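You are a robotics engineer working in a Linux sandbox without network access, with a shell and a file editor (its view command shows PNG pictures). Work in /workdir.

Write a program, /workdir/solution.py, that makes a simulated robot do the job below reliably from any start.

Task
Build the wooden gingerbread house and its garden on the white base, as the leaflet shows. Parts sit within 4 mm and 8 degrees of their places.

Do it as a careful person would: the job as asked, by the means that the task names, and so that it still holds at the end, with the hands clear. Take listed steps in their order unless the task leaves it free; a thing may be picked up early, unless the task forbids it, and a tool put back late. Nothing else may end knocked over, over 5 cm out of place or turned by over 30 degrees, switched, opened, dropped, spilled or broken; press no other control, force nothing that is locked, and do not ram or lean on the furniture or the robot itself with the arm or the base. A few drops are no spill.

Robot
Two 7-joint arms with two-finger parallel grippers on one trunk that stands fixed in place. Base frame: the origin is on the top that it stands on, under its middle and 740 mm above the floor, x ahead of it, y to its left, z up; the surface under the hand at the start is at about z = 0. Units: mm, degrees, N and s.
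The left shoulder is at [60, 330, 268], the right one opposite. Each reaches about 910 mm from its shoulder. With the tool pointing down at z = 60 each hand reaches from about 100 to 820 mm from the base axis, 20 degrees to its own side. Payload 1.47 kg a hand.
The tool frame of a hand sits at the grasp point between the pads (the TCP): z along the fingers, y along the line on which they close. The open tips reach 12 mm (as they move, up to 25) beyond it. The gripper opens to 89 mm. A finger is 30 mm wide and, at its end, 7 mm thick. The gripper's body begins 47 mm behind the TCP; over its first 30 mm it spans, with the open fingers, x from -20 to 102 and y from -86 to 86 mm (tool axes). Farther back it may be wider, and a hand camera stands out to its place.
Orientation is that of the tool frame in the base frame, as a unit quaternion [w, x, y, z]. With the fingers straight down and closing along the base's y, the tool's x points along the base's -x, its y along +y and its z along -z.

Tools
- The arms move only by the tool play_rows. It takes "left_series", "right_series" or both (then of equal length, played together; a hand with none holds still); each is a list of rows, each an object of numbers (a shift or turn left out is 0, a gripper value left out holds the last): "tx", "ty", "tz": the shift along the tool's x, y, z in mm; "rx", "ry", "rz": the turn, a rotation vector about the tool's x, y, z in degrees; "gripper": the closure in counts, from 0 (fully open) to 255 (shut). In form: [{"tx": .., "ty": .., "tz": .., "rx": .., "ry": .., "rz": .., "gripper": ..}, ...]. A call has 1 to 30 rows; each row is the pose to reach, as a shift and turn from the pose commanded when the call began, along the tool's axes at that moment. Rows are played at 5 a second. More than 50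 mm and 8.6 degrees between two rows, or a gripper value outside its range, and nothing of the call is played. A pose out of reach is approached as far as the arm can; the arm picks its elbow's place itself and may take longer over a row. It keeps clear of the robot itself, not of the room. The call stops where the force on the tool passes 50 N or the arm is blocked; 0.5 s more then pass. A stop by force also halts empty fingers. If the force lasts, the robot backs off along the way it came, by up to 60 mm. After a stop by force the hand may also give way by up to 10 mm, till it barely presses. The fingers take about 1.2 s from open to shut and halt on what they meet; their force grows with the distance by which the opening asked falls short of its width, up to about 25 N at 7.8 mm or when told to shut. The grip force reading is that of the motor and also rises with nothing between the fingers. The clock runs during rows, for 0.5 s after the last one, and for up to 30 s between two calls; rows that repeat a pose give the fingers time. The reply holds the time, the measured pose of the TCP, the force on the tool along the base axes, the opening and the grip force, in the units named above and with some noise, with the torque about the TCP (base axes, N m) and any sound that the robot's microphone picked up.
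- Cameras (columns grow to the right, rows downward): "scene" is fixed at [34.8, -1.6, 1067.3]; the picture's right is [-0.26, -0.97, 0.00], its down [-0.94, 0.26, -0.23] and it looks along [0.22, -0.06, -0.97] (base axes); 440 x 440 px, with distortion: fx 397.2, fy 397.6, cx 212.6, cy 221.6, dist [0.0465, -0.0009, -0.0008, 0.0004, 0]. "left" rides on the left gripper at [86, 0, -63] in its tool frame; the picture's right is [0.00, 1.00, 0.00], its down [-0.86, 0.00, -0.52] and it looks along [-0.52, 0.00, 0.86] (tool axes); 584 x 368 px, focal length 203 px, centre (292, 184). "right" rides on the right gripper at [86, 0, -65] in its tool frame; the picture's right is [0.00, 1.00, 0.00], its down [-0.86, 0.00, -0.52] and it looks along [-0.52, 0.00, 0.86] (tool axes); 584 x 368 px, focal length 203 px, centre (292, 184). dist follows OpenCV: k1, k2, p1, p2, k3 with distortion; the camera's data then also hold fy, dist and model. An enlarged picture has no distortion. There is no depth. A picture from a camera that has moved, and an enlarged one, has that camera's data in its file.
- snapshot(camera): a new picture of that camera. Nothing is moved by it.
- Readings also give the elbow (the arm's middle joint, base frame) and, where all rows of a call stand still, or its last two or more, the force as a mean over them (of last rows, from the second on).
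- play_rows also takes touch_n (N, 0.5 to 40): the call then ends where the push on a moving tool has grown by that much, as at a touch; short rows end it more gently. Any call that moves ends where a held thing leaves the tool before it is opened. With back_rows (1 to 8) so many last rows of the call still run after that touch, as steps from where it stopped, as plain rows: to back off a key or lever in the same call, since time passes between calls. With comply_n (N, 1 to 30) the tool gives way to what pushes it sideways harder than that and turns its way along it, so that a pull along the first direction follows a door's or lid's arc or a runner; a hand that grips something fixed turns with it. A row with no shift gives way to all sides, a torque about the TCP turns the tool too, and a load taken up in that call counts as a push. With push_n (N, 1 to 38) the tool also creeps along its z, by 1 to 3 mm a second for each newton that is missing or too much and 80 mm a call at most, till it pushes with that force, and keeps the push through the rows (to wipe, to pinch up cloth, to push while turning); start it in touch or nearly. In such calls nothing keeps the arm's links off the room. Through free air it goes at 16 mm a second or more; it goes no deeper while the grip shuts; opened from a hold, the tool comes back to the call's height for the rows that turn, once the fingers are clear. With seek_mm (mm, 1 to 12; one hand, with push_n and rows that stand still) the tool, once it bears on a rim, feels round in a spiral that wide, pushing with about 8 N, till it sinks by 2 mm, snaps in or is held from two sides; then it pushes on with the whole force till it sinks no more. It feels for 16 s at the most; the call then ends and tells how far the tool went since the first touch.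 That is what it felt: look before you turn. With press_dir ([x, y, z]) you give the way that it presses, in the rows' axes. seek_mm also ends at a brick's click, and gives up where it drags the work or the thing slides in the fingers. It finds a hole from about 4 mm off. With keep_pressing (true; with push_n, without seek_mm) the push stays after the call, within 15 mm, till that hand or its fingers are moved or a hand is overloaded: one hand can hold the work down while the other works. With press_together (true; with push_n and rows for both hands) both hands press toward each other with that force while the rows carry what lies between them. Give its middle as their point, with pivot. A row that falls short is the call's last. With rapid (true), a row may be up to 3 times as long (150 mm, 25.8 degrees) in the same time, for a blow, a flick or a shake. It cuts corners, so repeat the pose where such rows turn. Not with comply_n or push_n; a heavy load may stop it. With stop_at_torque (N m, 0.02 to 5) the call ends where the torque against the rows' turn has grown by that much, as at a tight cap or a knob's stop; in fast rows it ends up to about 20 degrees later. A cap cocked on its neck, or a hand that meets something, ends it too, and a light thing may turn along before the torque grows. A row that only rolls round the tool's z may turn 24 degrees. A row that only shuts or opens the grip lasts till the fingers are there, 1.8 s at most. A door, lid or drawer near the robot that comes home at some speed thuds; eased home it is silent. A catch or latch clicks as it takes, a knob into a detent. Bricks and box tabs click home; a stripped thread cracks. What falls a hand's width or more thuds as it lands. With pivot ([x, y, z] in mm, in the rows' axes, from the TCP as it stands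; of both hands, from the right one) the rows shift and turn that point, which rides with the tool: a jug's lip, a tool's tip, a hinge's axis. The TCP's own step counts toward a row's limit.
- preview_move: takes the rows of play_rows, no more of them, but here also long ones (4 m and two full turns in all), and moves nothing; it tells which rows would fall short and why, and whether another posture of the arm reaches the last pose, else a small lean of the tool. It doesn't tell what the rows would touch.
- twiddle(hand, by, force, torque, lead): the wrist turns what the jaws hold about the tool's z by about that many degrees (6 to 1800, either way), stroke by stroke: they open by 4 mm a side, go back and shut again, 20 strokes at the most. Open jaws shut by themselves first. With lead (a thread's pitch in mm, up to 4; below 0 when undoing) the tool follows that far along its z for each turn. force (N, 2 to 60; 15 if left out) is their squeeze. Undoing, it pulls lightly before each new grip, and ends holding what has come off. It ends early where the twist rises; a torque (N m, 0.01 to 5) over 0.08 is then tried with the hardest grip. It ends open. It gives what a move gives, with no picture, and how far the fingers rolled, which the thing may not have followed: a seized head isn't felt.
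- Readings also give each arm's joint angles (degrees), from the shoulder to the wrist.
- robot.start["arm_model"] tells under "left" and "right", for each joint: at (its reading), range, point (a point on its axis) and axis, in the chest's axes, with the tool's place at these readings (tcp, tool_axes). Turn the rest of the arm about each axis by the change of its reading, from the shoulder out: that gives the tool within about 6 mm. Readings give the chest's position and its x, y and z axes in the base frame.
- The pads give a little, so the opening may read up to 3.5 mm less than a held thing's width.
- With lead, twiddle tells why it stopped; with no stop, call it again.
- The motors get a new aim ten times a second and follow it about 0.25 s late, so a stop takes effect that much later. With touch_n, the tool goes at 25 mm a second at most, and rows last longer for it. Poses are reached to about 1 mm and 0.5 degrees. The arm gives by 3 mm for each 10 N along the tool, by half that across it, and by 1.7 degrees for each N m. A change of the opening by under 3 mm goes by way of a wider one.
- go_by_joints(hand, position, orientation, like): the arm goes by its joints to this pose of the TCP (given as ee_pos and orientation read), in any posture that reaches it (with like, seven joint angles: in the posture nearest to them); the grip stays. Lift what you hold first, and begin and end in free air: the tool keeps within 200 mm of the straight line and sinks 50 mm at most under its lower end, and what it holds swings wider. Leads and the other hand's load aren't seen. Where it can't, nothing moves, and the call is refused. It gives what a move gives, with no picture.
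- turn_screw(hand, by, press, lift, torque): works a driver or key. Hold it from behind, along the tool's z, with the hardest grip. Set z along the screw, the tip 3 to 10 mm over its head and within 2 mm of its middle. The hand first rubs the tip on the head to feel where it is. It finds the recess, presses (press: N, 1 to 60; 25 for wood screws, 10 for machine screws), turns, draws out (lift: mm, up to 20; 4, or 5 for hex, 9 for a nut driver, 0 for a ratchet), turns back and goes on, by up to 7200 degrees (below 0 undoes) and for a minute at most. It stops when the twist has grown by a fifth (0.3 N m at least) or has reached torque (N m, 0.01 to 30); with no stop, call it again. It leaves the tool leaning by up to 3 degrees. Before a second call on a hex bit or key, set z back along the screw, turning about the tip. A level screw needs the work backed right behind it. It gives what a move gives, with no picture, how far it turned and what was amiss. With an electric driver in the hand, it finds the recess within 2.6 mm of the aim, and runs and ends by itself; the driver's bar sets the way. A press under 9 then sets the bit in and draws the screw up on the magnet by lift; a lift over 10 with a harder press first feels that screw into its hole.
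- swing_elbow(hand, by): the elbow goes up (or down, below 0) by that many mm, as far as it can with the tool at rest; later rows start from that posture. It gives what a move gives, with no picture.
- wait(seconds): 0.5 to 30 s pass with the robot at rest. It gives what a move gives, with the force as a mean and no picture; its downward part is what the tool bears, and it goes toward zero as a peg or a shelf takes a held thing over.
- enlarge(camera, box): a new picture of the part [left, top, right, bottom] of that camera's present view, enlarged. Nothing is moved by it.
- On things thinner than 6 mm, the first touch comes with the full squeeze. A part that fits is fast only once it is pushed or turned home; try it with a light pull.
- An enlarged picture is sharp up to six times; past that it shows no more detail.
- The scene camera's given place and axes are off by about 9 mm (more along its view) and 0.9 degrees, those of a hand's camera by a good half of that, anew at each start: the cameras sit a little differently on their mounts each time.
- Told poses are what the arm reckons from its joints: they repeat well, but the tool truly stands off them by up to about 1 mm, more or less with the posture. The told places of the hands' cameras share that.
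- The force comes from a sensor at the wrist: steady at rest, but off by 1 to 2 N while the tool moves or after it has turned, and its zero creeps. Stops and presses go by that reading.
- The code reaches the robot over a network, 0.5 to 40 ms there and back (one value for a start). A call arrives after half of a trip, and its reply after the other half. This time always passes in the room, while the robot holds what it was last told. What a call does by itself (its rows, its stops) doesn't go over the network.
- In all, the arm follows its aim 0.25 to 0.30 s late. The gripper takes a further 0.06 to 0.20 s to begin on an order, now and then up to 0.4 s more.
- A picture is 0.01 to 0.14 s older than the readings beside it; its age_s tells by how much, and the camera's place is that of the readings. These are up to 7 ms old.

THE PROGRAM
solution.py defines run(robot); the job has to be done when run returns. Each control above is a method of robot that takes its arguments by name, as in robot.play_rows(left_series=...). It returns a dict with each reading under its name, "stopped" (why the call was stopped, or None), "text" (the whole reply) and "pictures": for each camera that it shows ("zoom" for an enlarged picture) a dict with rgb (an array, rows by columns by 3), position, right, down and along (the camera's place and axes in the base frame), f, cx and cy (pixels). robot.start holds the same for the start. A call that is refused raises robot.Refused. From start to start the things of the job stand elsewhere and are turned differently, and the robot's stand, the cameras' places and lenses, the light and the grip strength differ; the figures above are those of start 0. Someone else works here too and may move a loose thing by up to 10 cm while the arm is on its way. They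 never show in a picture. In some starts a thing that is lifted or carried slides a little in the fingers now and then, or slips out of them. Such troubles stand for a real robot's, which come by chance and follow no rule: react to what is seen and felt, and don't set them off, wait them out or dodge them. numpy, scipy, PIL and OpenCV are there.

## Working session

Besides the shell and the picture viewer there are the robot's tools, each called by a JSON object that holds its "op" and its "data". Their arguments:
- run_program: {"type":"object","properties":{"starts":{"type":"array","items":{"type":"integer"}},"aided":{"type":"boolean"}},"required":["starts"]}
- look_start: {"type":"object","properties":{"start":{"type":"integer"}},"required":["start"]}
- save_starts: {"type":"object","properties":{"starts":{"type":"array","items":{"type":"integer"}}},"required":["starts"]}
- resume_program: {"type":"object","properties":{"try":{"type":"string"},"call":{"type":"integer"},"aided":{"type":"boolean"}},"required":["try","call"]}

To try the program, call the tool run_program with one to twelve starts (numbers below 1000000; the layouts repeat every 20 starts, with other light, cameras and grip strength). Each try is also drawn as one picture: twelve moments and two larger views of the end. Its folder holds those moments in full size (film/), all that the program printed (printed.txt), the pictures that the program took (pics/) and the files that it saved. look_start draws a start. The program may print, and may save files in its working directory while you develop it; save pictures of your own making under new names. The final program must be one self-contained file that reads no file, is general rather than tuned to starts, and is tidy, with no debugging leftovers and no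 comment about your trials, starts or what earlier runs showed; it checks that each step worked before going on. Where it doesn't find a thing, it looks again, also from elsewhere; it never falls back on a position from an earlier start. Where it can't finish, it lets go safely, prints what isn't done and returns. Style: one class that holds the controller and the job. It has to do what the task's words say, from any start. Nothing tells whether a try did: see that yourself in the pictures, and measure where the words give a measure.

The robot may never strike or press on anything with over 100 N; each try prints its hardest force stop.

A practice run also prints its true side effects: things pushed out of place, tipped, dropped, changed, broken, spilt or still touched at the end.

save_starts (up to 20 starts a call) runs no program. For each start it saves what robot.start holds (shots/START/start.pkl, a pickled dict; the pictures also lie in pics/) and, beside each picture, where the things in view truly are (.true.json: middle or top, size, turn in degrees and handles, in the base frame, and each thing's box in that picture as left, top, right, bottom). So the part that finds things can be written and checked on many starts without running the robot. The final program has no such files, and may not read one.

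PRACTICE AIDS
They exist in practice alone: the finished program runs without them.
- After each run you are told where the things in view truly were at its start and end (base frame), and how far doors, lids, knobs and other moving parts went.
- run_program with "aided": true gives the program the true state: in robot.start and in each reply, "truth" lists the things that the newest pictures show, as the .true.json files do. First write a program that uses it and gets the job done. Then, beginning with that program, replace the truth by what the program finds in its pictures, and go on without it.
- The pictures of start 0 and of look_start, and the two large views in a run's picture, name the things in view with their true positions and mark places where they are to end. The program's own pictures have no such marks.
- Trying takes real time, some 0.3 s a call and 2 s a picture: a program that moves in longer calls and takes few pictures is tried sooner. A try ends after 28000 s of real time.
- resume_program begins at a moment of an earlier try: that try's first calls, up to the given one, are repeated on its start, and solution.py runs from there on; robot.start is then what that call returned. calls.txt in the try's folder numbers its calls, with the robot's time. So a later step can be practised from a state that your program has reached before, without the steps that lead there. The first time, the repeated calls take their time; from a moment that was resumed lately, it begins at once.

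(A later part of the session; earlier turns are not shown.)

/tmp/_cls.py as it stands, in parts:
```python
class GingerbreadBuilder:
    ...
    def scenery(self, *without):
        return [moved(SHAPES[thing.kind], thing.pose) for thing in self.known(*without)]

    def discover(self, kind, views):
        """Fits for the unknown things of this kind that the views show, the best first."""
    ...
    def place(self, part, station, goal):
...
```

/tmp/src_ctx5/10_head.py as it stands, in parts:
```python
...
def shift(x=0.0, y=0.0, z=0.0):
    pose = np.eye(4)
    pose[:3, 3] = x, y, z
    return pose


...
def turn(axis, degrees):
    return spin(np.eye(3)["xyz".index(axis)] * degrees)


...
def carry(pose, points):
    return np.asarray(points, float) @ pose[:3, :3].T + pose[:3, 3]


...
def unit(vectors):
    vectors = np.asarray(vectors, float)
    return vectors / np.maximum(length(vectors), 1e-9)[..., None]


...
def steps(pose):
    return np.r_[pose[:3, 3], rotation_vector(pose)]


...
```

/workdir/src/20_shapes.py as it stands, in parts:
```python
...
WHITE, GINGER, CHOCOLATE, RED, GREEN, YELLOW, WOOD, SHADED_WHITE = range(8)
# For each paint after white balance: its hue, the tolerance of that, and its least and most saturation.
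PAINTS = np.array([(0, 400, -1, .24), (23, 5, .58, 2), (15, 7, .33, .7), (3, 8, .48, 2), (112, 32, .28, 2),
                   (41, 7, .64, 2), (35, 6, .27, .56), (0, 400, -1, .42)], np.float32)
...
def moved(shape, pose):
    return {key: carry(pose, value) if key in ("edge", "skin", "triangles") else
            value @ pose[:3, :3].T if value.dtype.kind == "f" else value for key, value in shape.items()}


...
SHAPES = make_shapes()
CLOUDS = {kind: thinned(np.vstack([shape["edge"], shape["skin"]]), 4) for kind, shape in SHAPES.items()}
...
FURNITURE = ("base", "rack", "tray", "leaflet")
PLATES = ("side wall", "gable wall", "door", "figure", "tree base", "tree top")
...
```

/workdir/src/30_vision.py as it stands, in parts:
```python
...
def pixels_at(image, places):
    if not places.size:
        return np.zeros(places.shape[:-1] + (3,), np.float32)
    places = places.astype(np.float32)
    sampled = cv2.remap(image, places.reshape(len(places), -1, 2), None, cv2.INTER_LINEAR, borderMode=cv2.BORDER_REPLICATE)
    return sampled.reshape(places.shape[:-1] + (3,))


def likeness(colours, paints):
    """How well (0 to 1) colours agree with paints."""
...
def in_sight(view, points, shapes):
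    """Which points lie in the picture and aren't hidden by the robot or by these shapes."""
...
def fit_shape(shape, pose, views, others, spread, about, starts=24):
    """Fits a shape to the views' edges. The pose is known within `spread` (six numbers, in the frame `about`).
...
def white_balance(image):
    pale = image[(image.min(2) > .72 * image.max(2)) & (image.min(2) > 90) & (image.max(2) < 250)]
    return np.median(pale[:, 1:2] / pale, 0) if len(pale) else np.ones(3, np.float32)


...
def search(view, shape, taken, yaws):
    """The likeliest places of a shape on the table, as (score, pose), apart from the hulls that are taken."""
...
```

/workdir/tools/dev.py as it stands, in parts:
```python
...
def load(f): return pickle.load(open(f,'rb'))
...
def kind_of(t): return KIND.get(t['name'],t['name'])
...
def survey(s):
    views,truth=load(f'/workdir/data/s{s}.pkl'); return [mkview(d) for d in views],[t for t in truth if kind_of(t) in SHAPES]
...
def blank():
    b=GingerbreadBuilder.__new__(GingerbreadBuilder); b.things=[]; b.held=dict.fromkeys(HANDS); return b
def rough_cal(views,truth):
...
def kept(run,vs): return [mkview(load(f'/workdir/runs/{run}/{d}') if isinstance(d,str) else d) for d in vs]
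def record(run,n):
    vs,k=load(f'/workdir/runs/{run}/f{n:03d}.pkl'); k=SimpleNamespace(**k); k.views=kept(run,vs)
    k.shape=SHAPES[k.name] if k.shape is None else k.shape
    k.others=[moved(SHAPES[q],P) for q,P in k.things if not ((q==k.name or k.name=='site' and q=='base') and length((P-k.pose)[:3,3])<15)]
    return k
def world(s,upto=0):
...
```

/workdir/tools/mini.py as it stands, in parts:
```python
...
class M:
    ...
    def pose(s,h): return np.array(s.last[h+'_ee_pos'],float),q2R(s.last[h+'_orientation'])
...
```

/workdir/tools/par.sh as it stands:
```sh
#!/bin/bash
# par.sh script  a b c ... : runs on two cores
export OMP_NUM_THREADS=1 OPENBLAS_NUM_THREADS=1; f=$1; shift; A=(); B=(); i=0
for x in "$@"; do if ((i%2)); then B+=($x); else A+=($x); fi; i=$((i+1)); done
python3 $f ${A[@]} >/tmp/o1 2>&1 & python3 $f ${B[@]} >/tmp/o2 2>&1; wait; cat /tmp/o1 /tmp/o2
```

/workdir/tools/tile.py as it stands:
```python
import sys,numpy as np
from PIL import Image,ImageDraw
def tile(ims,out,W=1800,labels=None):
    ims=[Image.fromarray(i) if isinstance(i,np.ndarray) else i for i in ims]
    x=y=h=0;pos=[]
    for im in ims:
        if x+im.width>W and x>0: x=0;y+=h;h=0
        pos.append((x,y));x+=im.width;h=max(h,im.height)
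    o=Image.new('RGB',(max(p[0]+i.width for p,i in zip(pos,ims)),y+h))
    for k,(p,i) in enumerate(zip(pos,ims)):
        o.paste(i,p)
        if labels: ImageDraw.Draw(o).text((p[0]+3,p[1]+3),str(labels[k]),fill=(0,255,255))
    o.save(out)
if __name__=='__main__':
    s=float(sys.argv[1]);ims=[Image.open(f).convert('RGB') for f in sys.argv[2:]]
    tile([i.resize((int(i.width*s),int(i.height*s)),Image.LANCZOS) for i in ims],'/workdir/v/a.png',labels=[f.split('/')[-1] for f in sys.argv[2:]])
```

```bash
cd /workdir && ls runs/*/survey.pkl | tr '\n' ' '; cat >> tools/dev.py <<'E'
def layout(s): return [t for t in load(f'/workdir/data/truth{s%20}.pkl') if kind_of(t) in SHAPES]
def surveys():
    return [f.split('/')[-2] for f in sorted(glob.glob('/workdir/runs/*/survey.pkl'))]
E
cat > /tmp/a.py <<'E'
exec(open('/workdir/tools/dev.py').read())
for s in range(20):
    T={kind_of(t):t for t in layout(s)}
    print(s,*[(k,np.round(T[k]['centre'][:2]).astype(int).tolist(),round(T[k]['yaw'])) for k in FURNITURE if k in T])
E
python3 /tmp/a.py; grep -h " tray " runs/02[4-9]*/log.txt | awk '{printf "%s ",$4}'
```

```text
runs/012_start11/survey.pkl runs/018_start11/survey.pkl runs/018_start3/survey.pkl runs/022_start11/survey.pkl runs/022_start3/survey.pkl runs/023_start20/survey.pkl runs/023_start24/survey.pkl runs/023_start25/survey.pkl runs/023_start26/survey.pkl runs/023_start33/survey.pkl runs/023_start36/survey.pkl runs/024_start41/survey.pkl runs/024_start44/survey.pkl runs/024_start45/survey.pkl runs/024_start47/survey.pkl runs/024_start48/survey.pkl runs/024_start49/survey.pkl runs/024_start52/survey.pkl runs/024_start55/survey.pkl runs/024_start56/survey.pkl runs/024_start58/survey.pkl runs/024_start59/survey.pkl runs/027_start29/survey.pkl runs/027_start30/survey.pkl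 runs/027_start41/survey.pkl runs/028_start11/survey.pkl runs/028_start3/survey.pkl runs/028_start4/survey.pkl runs/028_start6/survey.pkl runs/029_start61/survey.pkl runs/029_start62/survey.pkl runs/029_start67/survey.pkl runs/029_start68/survey.pkl runs/029_start69/survey.pkl runs/029_start78/survey.pkl 0 ('base', [306, -91], -178) ('rack', [361, 214], -95) ('leaflet', [626, -23], -89)
1 ('base', [295, -77], 0) ('rack', [347, 182], -90) ('leaflet', [614, -102], -89)
2 ('base', [184, 154], 0) ('rack', [371, 407], -87) ('tray', [360, -130], -89)
3 ('base', [333, 22], -89) ('rack', [367, 318], -89) ('leaflet', [630, 30], -90)
4 ('base', [284, 24], 0) ('rack', [352, 314], -91) ('leaflet', [630, 30], -90)
5 ('base', [313, 64], 2) ('rack', [355, 320], -90)
6 ('base', [336, 26], -89) ('rack', [366, 316], -86) ('leaflet', [630, 30], -90)
7 ('base', [237, -26], -17) ('rack', [325, 266], -90) ('leaflet', [580, -20], -90)
8 ('base', [280, -101], -175) ('rack', [362, 209], -86) ('tray', [355, -360], -90)
9 ('base', [355, 130], -90) ('tray', [355, -160], -90) ('leaflet', [627, 144], -91)
10 ('base', [207, -47], 3) ('rack', [360, 207], -89) ('leaflet', [630, -70], -90)
11 ('base', [328, 39], -91) ('rack', [364, 316], -90) ('leaflet', [621, 16], -89)
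12 ('base', [363, -63], -92) ('rack', [355, 220], -90) ('leaflet', [624, -103], -92)
13 ('base', [273, -87], -167) ('rack', [307, 196], -88) ('leaflet', [578, -92], -89)
14 ('base', [374, 199], -1) ('rack', [343, 495], -80)
15 ('base', [304, -69], -16) ('rack', [305, 223], -88) ('leaflet', [580, -112], -89)
16 ('base', [266, 75], -94) ('leaflet', [580, 80], -90)
17 ('base', [308, -118], -18) ('rack', [316, 169], -90) ('leaflet', [580, -120], -90)
18 ('base', [265, 15], 174) ('rack', [362, 301], -85) ('leaflet', [630, 30], -90)
19 ('base', [306, 21], 5) ('rack', [348, 310], -83) ('leaflet', [632, 26], -90)
0.47 0.49 0.40 0.57 0.50 0.70 0.40 0.30 0.57 0.54 0.62 0.59 0.41 
```

```bash
cd /workdir && cat >> tools/dev.py <<'E'
def survey_views(name):
    """right 10, left 10"""
    if name.isdigit():
        views,truth=survey(int(name)); bal={v.hand:white_balance(v.image) for v in views if v.tag[-3:]=='110' and v.whole}
        for v in views: v.balance=bal[v.hand]
        f=f'/workdir/data/cal{name}.pkl'; views=[v for v in views if v.tag!='base']
        if not glob.glob(f): rough_cal(views,truth); pickle.dump([v.pose for v in views],open(f,'wb'))
        for v,P in zip(views,load(f)): v.pose=P
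        return int(name),sorted(views,key=lambda v:v.hand=='left')
    return int(name.split('start')[1]),kept(name,load(f'/workdir/runs/{name}/survey.pkl')[0])
E
cat > /tmp/a.py <<'E'
exec(open('/workdir/tools/dev.py').read())
for name in sys.argv[1:]:
    s,V=survey_views(name); b=world(s%20); b.things=[t for t in b.things if t.kind in('base','rack','leaflet')+PLATES]
    F=b.discover('tray',[v for v in V if v.hand=='right'])
    print(name[-3:],len(V),'rack-565: %.0f'%([t for t in b.things if t.kind=='rack'][0].pose[1,3]-565),*['%.2f(%.0f %.0f)'%(f.score,*f.pose[:2,3]) for f in F])
E
tools/par.sh /tmp/a.py $(seq 0 19) $(cd runs; ls -d 02[4789]*/survey.pkl | cut -d/ -f1)
```

```text
0 8 rack-565: -351 0.34(355 -313) 0.28(402 -619) 0.26(93 -536)
2 8 rack-565: -158 0.53(509 130) 0.48(89 -201) 0.42(577 -743) 0.30(14 -509)
4 8 rack-565: -251 0.41(356 -206) 0.23(90 -498) 0.10(19 -154)
6 8 rack-565: -249 0.32(99 -299) 0.24(20 -515) 0.09(28 -162)
8 8 rack-565: -356 0.66(354 -364)
10 8 rack-565: -358 0.63(354 -360) 0.34(402 -620) 0.29(17 -512) 0.13(94 -291)
12 8 rack-565: -345 0.72(354 -361) 0.22(25 -516)
14 8 rack-565: -70 0.53(355 -37) 0.35(95 -105) 0.23(30 -510)
16 8 rack-565: -204 0.39(305 -170) 0.38(521 -790) 0.37(38 -251)
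18 8 rack-565: -264 0.37(82 -300) 0.36(23 -510) 0.14(18 -159)
t41 20 rack-565: -383 0.41(489 -355) 0.37(341 -620) 0.26(7 -507) 0.16(236 -398)
t45 20 rack-565: -245 0.81(346 -261) 0.29(24 -515)
t48 20 rack-565: -356 0.64(353 -360)
t52 20 rack-565: -345 0.40(403 -470) 0.24(25 -511)
t56 20 rack-565: -204 0.45(519 -795) 0.37(305 -229) 0.23(42 -247) 0.18(1 -509)
t59 20 rack-565: -255 0.41(94 -301) 0.34(371 -347) 0.21(26 -516)
t30 20 rack-565: -358 0.49(356 -357) 0.30(17 -511)
t11 20 rack-565: -249 0.57(354 -261) 0.42(577 -839) 0.21(91 -181)
rt4 20 rack-565: -251 0.70(355 -261) 0.27(91 -504)
t61 20 rack-565: -383 0.30(253 -615) 0.30(86 -520) 0.16(13 -151)
t67 20 rack-565: -299 0.54(308 -306)
t69 20 rack-565: -163 0.59(585 -740) 0.50(91 -203) 0.20(5 -516)
1 8 rack-565: -383 0.37(251 -617) 0.37(488 -355) 0.23(564 -532) 0.21(23 -514)
3 8 rack-565: -247 0.79(354 -261)
5 8 rack-565: -245 0.75(347 -262) 0.54(602 -833) 0.27(25 -514) 0.13(24 -156)
7 8 rack-565: -299 0.48(305 -432) 0.16(1 -514)
9 8 rack-565: -163 0.60(583 -746) 0.47(97 -202) 0.19(26 -515)
11 8 rack-565: -249 0.41(403 -369) 0.40(354 -259) 0.19(91 -181)
13 8 rack-565: -369 0.59(304 -469) 0.24(15 -512)
15 8 rack-565: -342 0.36(46 -515) 0.28(364 -492) 0.11(14 -749)
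17 8 rack-565: -396 0.67(317 -408) 0.40(207 -532) 0.23(2 -512)
19 8 rack-565: -255 0.55(86 -300) 0.37(368 -371) 0.23(24 -512)
t44 20 rack-565: -251 0.45(353 -206) 0.31(89 -504) 0.14(20 -187)
t47 20 rack-565: -299 0.34(303 -387) 0.25(12 -512)
t49 20 rack-565: -163 0.51(578 -738) 0.46(93 -200) 0.27(22 -509)
t55 20 rack-565: -342 0.48(312 -376) 0.17(5 -509)
t58 20 rack-565: -264 0.35(21 -301) 0.35(19 -510) 0.24(91 -159)
t29 20 rack-565: -163 0.47(577 -739) 0.45(92 -200)
t41 20 rack-565: -383 0.45(491 -357) 0.37(340 -620) 0.20(14 -508)
rt3 20 rack-565: -247 0.50(354 -239)
rt6 20 rack-565: -249 0.40(360 -387) 0.32(33 -297) 0.24(23 -512) 0.10(19 -151)
t62 20 rack-565: -158 0.57(612 -807) 0.48(97 -203) 0.19(26 -517)
t68 20 rack-565: -356 0.62(354 -364) 0.32(23 -512)
t78 20 rack-565: -264 0.41(98 -300) 0.31(21 -512) 0.29(95 -161)
```

```bash
cd /workdir && cat > /tmp/a.py <<'E'
exec(open('/workdir/tools/dev.py').read())
ims=[]
for name in sys.argv[1:]:
    s,V=survey_views(name); ims+=[V[0].raw,V[5].raw]
tile(ims,'v/a.png',W=1760)
E
python3 /tmp/a.py 029_start78 029_start61 029_start69 028_start6 024_start56 024_start59
```

```text
(no output)
```

View /workdir/v/a.png

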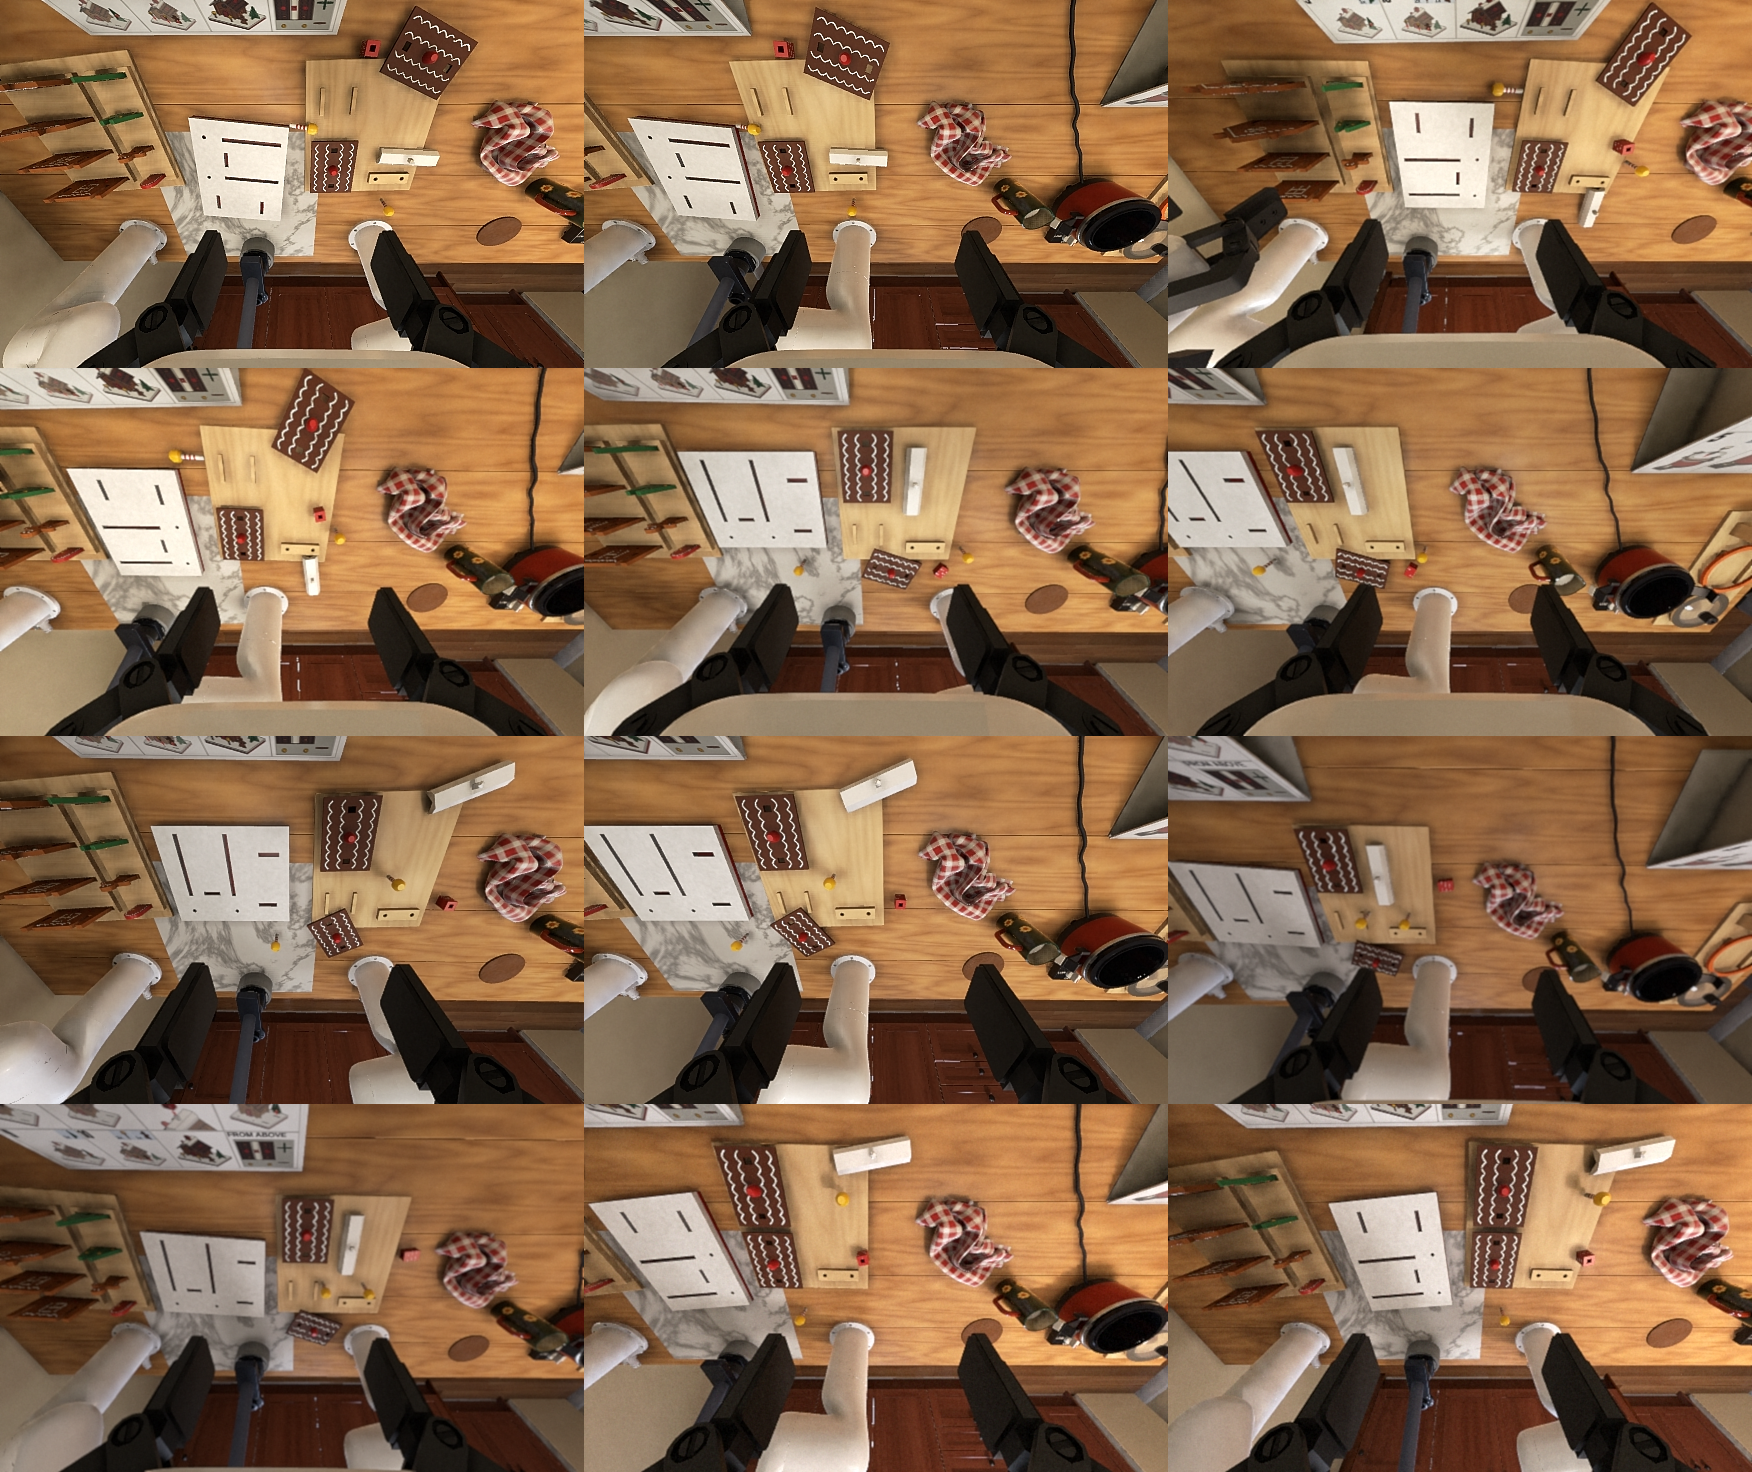

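```bash
cd /workdir && cat >> src/30_vision.py <<'E'

def palest_board(view, taken, cell=4):
    """The likeliest pose of the tray, whose wood is a little yellower than the table's."""
    grid, places = np.moveaxis(np.mgrid[-450:450:cell, -320:320:cell, 10:11][..., 0], 0, -1), []
    hue, saturation, _ = cv2.split(cv2.cvtColor(view.image * view.balance, cv2.COLOR_RGB2HSV))
    wooden = (abs(hue - 35) < 13) & (saturation > .3) & (free_of(view, taken) > 0)
    yellower = np.clip((hue - np.percentile(hue[wooden], 40) - 3.5) / 2, -1, 1) * wooden
    for yaw in range(-110, -69, 4):
        frame = shift(370, view.pose[1, 3] - 100) @ turn("z", yaw)
        sampled = cv2.remap(yellower, project(view, carry(frame, grid))[0].astype(np.float32), None, cv2.INTER_LINEAR)
        score = cv2.blur(sampled, (280 // cell, 260 // cell), borderType=cv2.BORDER_CONSTANT)
        places.append((score.max(), frame @ shift(*grid.reshape(-1, 3)[score.argmax(), :2])))
    return max(places, key=lambda place: place[0])[1]


def free_of(view, hulls):
    """A mask of the picture that is 0 within these sets of points."""
    free = np.ones(view.size[::-1], np.float32)
    for places, depth in (project(view, hull) for hull in hulls):
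        if (depth > 25).any():
            cv2.fillConvexPoly(free, cv2.convexHull((places[depth > 25] + .5).astype(np.int32)), 0)
    return free

E
cat > /tmp/a.py <<'E'
exec(open('/workdir/tools/dev.py').read())
for name in sys.argv[1:]:
    s,V=survey_views(name); b=world(s%20); b.things=[t for t in b.things if t.kind!='tray']
    P=palest_board(V[0],[carry(t.pose,CLOUDS[t.kind]) for t in b.things])
    f=fit_shape(SHAPES['tray'],P,[v for v in V if v.hand=='right'],b.scenery(),(6,6,1,.2,.2,2),P)
    print(s%20,'(%.0f %.0f %.0f)'%(*steps(P)[[0,1,5]],),'%.2f(%.0f %.0f %.0f)'%(f.score,*steps(f.pose)[[0,1,5]]))
E
tools/par.sh /tmp/a.py $(seq 0 19) $(cd runs; ls -d 02[4789]*/survey.pkl | cut -d/ -f1) | sort -n | paste - - - 
```

```text
0 (358 -361 -90) 0.77(354 -360 -90)	1 (347 -360 -94) 0.63(349 -361 -93)	1 (351 -360 -94) 0.77(349 -361 -92)
1 (354 -361 -90) 0.70(350 -361 -92)	1 (354 -364 -90) 0.74(350 -361 -92)	2 (362 -130 -90) 0.78(359 -131 -89)
2 (362 -133 -90) 0.73(360 -131 -89)	3 (354 -262 -90) 0.74(354 -260 -90)	3 (358 -260 -90) 0.78(354 -260 -90)
4 (354 -260 -90) 0.70(355 -261 -90)	4 (358 -260 -90) 0.78(356 -261 -90)	4 (358 -261 -90) 0.76(354 -260 -90)
5 (348 -262 -82) 0.64(345 -260 -82)	5 (349 -263 -82) 0.77(347 -262 -83)	6 (351 -278 -86) 0.72(352 -278 -88)
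6 (355 -282 -86) 0.80(354 -279 -88)	7 (306 -307 -90) 0.74(304 -310 -90)	7 (306 -309 -90) 0.72(305 -309 -90)
7 (306 -313 -90) 0.58(305 -311 -90)	8 (354 -360 -90) 0.71(356 -360 -90)	8 (358 -360 -90) 0.65(354 -361 -90)
8 (358 -362 -90) 0.85(355 -361 -90)	9 (354 -157 -90) 0.73(354 -160 -90)	9 (354 -162 -90) 0.73(354 -160 -90)
9 (358 -159 -90) 0.64(357 -160 -90)	9 (358 -160 -90) 0.70(355 -161 -90)	10 (358 -359 -90) 0.73(356 -360 -90)
10 (358 -361 -90) 0.82(354 -360 -90)	11 (354 -260 -90) 0.73(354 -260 -90)	11 (358 -261 -90) 0.74(355 -260 -90)
12 (354 -361 -90) 0.79(354 -360 -90)	12 (358 -361 -90) 0.55(354 -360 -90)	13 (306 -362 -90) 0.80(304 -360 -90)
14 (357 -65 -110) 0.11(357 -58 -109)	15 (313 -379 -86) 0.70(313 -376 -88)	15 (318 -376 -90) 0.61(313 -379 -88)
16 (306 -210 -90) 0.71(304 -210 -90)	16 (310 -208 -90) 0.58(307 -208 -91)	17 (318 -408 -90) 0.83(317 -408 -90)
18 (358 -261 -90) 0.65(359 -261 -89)	18 (362 -260 -90) 0.72(360 -261 -89)	18 (362 -263 -90) 0.73(359 -261 -89)
19 (374 -253 -90) 0.72(372 -252 -91)	19 (374 -254 -90) 0.70(372 -252 -91)	
```

```bash
cd /workdir && cat >> tools/dev.py <<'E'
def drop(s,n):
    run=f'028_start{s}'; vs,k=load(f'/workdir/runs/{run}/drop{n}.pkl'); k=SimpleNamespace(**k); k.views=kept(run,vs)
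    k.b=blank(); k.b.things=[t for t in k.things if not hasattr(t,'fake')]; k.name=f'{s}.{n}'; return k
DROPS=[(int(f.split('start')[1].split('/')[0]),int(f[-5])) for f in sorted(glob.glob('/workdir/runs/028_start*/drop?.pkl'))]
E
cat > /tmp/a.py <<'E'
exec(open('/workdir/tools/dev.py').read())
ims=[];lab=[]
for s,n in DROPS:
    k=drop(s,n)
    if len(k.views)>5: ims.append(cv2.resize(k.views[5].raw[:,70:-70],None,fx=.58,fy=.58,interpolation=cv2.INTER_AREA)); lab.append(k.name+k.kind+str(len(k.views)-5))
    else: print(k.name,k.kind,'no close',k.centre)
tile(ims,'v/a.png',W=1810,labels=lab)
E
python3 /tmp/a.py
```

```text
(no output)
```

View /workdir/v/a.png

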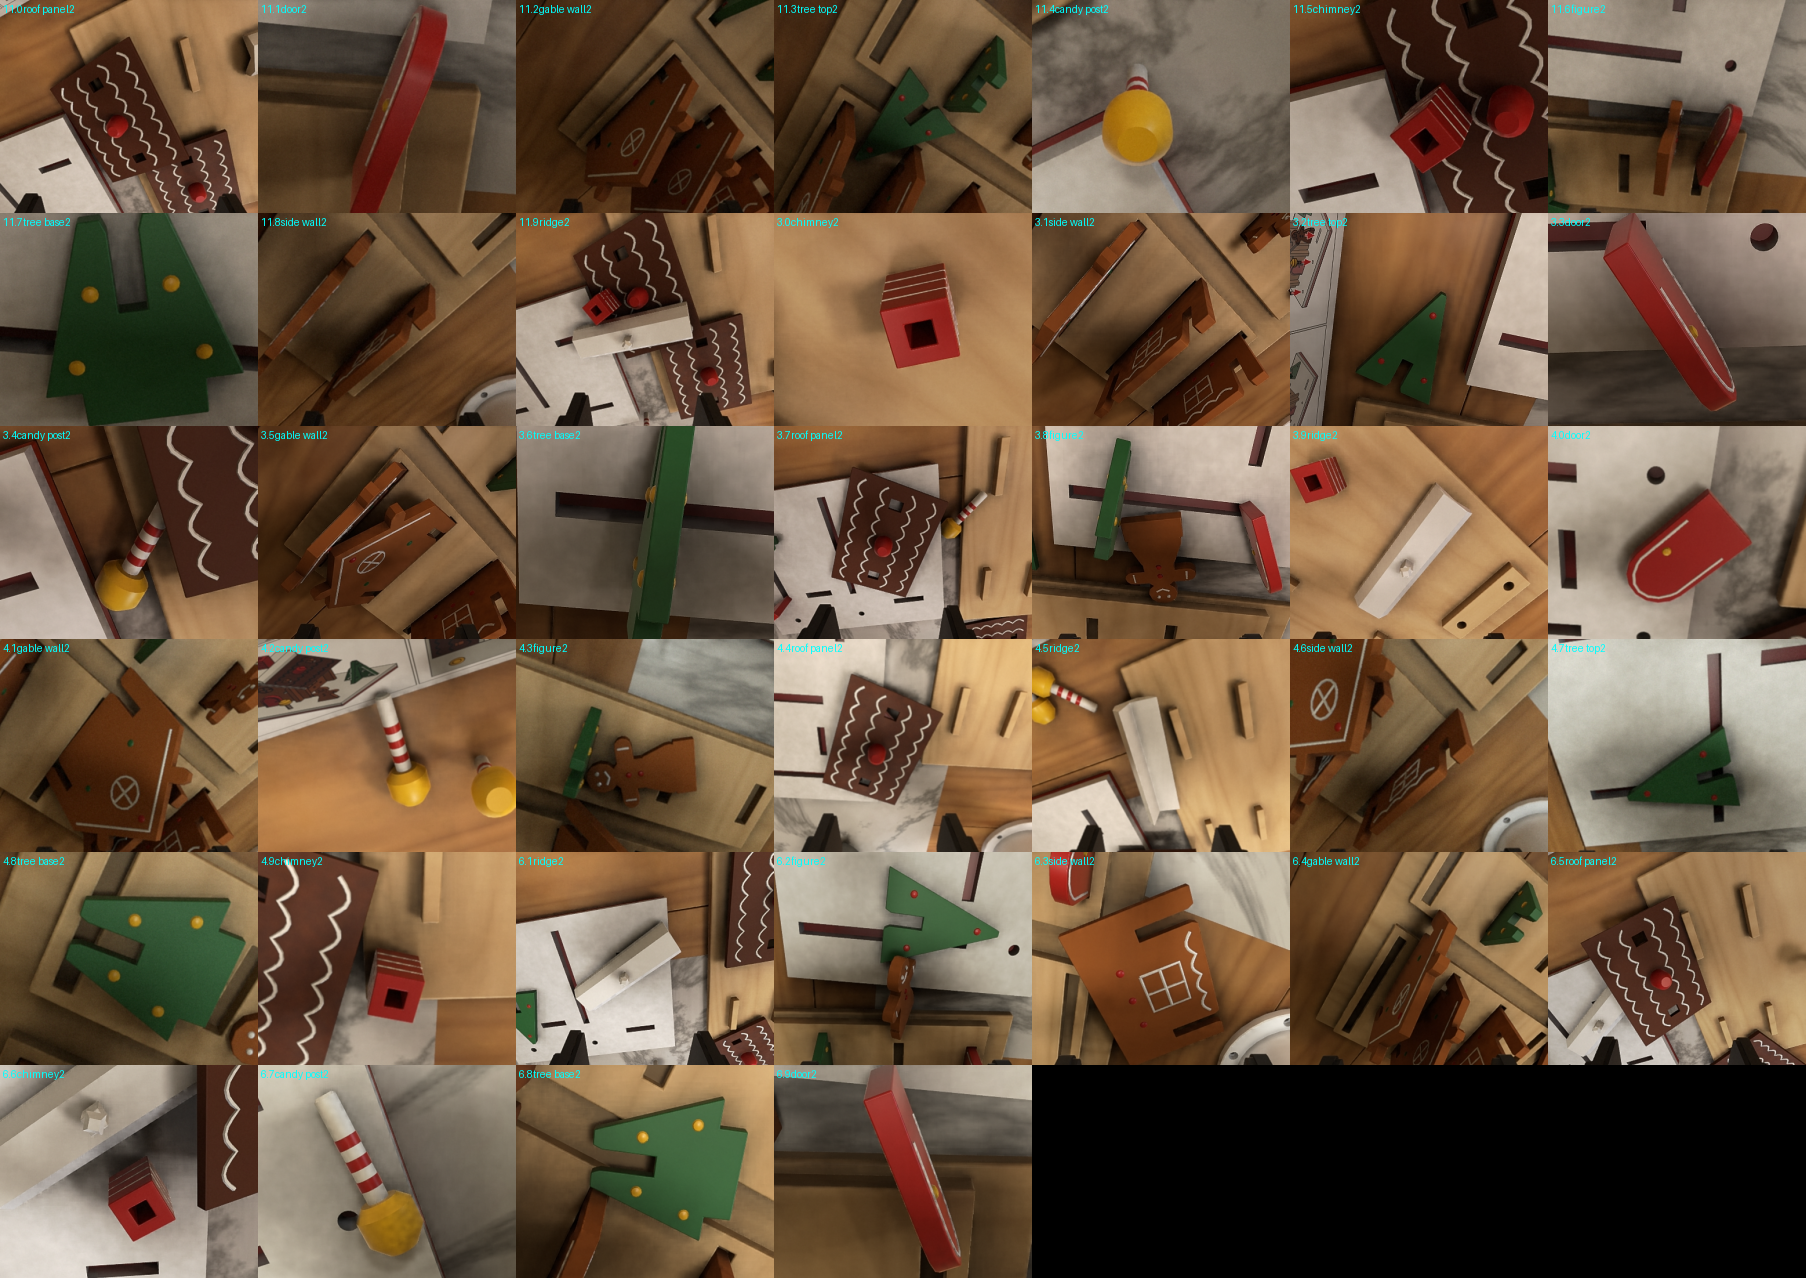

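```bash
cd /workdir && cat > /tmp/a.py <<'E'
exec(open('/workdir/tools/dev.py').read())
ims=[];lab=[]
for s,n,i,p in [(11,2,5,GINGER),(11,8,6,GINGER),(3,5,6,GINGER),(4,6,5,GINGER),(6,3,5,GINGER),(6,3,0,GINGER),(3,8,6,GINGER),(4,5,5,WHITE),(11,0,5,CHOCOLATE),(3,1,0,GINGER)]:
    k=drop(s,n); v=k.views[i]; c=v.image*v.balance
    h,sa,va=cv2.split(cv2.cvtColor(c,cv2.COLOR_RGB2HSV))
    for im in (v.raw,np.dstack([likeness(c,p)*255]*3),np.dstack([np.clip((h-15)*12,0,255)]*3),np.dstack([np.clip((sa-.4)*500,0,255)]*3)):
        ims.append(cv2.resize(im.astype(np.uint8),None,fx=.38,fy=.38,interpolation=cv2.INTER_AREA)); lab.append(k.name)
tile(ims,'v/a.png',W=1800,labels=lab)
E
python3 /tmp/a.py
```

```text
(no output)
```

View /workdir/v/a.png

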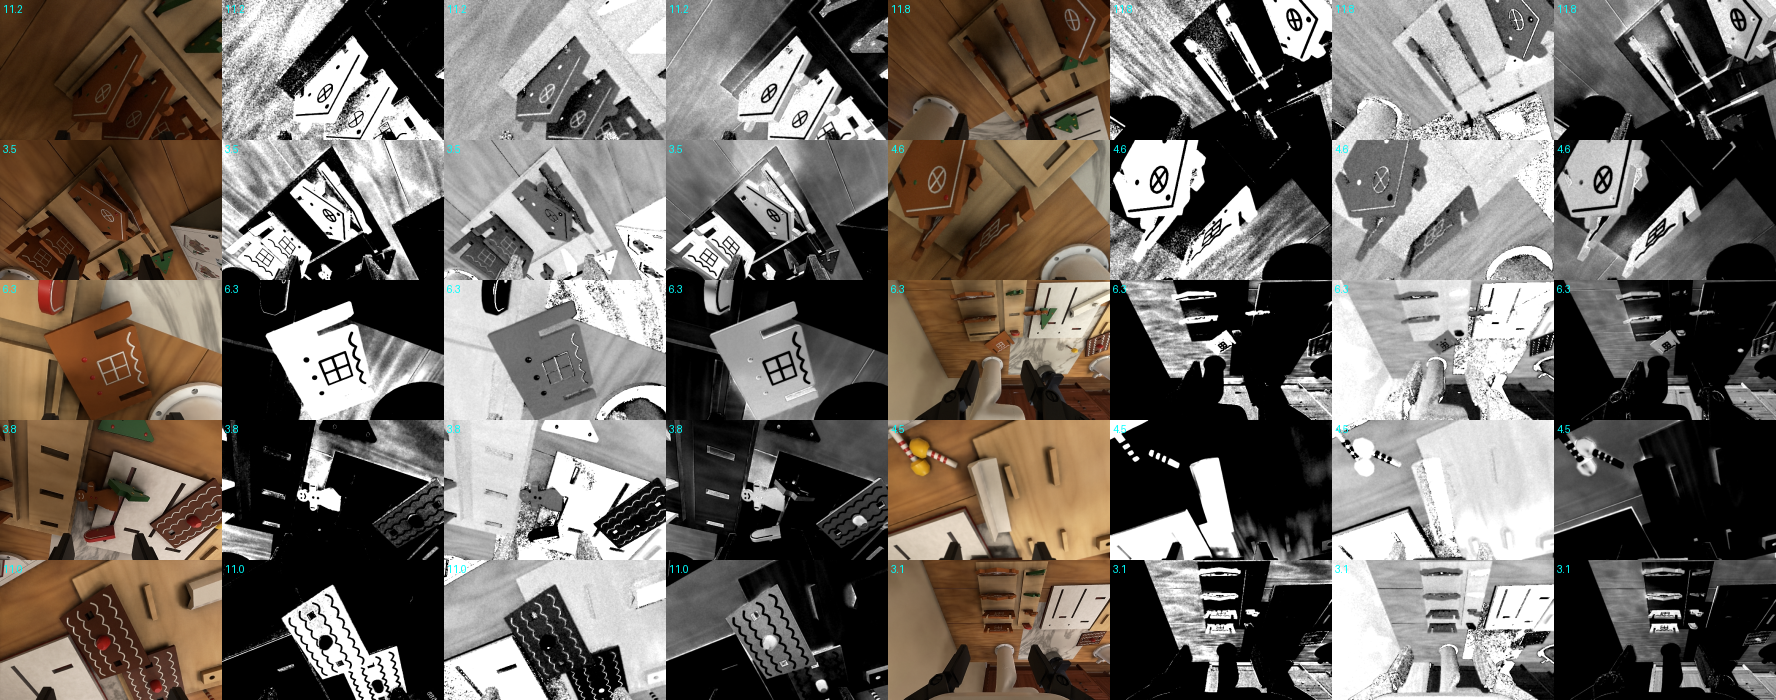

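```bash
cd /workdir && cat > /tmp/a.py <<'E'
exec(open('/workdir/tools/dev.py').read())
import re
hsv=lambda c: cv2.cvtColor(np.float32(c).reshape(1,-1,3),cv2.COLOR_RGB2HSV)[0]
for run in sys.argv[1:]:
    out=[]; C=[]
    for l in open(f'runs/{run}/log.txt'):
        m=re.search(r'#(\d+) look (side wall|gable wall|figure) 0\.[789]',l)
        if m:
            k=record(run,int(m[1])); sh=moved(k.shape,k.pose)
            for v in k.views[:1]:
                i=np.flatnonzero(np.sum(unit(v.pose[:3,3]-sh['skin'])*sh['outward'],1)>.2); i=i[in_sight(v,sh['skin'][i],[sh,*k.others])]
                if len(i)>10: C.append(np.median(hsv(pixels_at(v.image,project(v,sh['skin'][i])[0])*v.balance),0))
    s,V=survey_views(run); T=[]
    for v,pt in ((V[5],(580,-560,0)),(V[15],(150,520,0))):
        T.append(np.median(hsv(pixels_at(v.image,project(v,pt+np.random.uniform(-30,30,(100,3))*[1,1,0])[0])*v.balance),0)[:2])
    C=np.array(C); print(run,'hue',np.percentile(C[:,0],[0,50,100]).round(),'sat',np.percentile(C[:,1],[0,50,100]),'table',*T)
E
tools/par.sh /tmp/a.py $(cd runs; ls -d 02[789]*/survey.pkl | cut -d/ -f1)
```

```text
027_start29 hue [21. 23. 24.] sat [0.76 0.84 0.9 ] table [30.66  0.55] [29.27  0.61]
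027_start41 hue [23. 23. 24.] sat [0.71 0.8  0.88] table [29.86  0.58] [29.24  0.64]
028_start3 hue [21. 22. 23.] sat [0.73 0.86 0.89] table [29.18  0.55] [29.2   0.61]
028_start6 hue [22. 23. 23.] sat [0.78 0.88 0.89] table [29.43  0.56] [29.27  0.63]
029_start62 hue [21. 22. 24.] sat [0.73 0.81 0.9 ] table [30.29  0.55] [29.59  0.64]
029_start68 hue [23. 24. 24.] sat [0.74 0.81 0.87] table [30.41  0.57] [29.38  0.6 ]
029_start78 hue [22. 24. 24.] sat [0.72 0.8  0.89] table [30.41  0.56] [29.89  0.62]
027_start30 hue [23. 23. 24.] sat [0.72 0.84 0.89] table [31.83  0.54] [29.43  0.62]
028_start11 hue [21. 23. 23.] sat [0.74 0.88 0.9 ] table [30.21  0.56] [29.3   0.64]
028_start4 hue [22. 22. 24.] sat [0.75 0.83 0.88] table [29.39  0.56] [29.22  0.61]
029_start61 hue [23. 23. 24.] sat [0.66 0.81 0.88] table [29.8   0.58] [29.64  0.62]
029_start67 hue [21. 23. 24.] sat [0.79 0.86 0.9 ] table [29.72  0.57] [29.07  0.65]
029_start69 hue [21. 23. 24.] sat [0.74 0.85 0.9 ] table [29.84  0.56] [28.24  0.62]
```

```bash
cd /workdir && cat > tools/t_refit.py <<'E'
exec(open('/workdir/tools/dev.py').read())
# re-runs recorded fits (true ones) and prints score percentiles by kind
import re,collections
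R=collections.defaultdict(list)
for run in sys.argv[1:]:
    for l in open(f'runs/{run}/log.txt'):
        m=re.search(r'#(\d+) (look) ([a-z ]+) (0\.\d\d)',l)
        if m and float(m[4])>.4:
            k=record(run,int(m[1])); f=fit_shape(k.shape,k.pose,k.views,k.others,(1,1,1,1,1,1),k.about); R[m[3]].append((float(m[4]),f.score))
for k,a in R.items(): print(k,len(a),np.min(a,0),np.median(a,0))
E
sed -i 's/(23, 5, .58, 2)/(21.5, 3.2, .64, 2)/' src/20_shapes.py; tools/par.sh tools/t_refit.py 029_start61 029_start67 029_start69 029_start78
```

```text
side wall 12 [0.81 0.82] [0.93 0.91]
gable wall 12 [0.69 0.67] [0.9  0.89]
door 6 [0.82 0.82] [0.93 0.93]
roof panel 16 [0.61 0.62] [0.94 0.94]
ridge 8 [0.84 0.83] [0.86 0.87]
chimney 8 [0.78 0.79] [0.89 0.9 ]
tree base 6 [0.83 0.83] [0.85 0.85]
tree top 8 [0.81 0.82] [0.86 0.87]
candy post 18 [0.58 0.58] [0.73 0.73]
figure 8 [0.73 0.66] [0.87 0.85]
side wall 12 [0.91 0.84] [0.93 0.92]
gable wall 12 [0.89 0.87] [0.92 0.92]
door 6 [0.85 0.85] [0.86 0.86]
roof panel 16 [0.78 0.78] [0.94 0.94]
ridge 8 [0.66 0.66] [0.81 0.81]
chimney 15 [0.8 0.8] [0.97 0.97]
tree base 6 [0.8  0.79] [0.86 0.85]
tree top 9 [0.78 0.78] [0.9 0.9]
candy post 17 [0.51 0.49] [0.8 0.8]
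figure 9 [0.76 0.72] [0.9  0.89]
```

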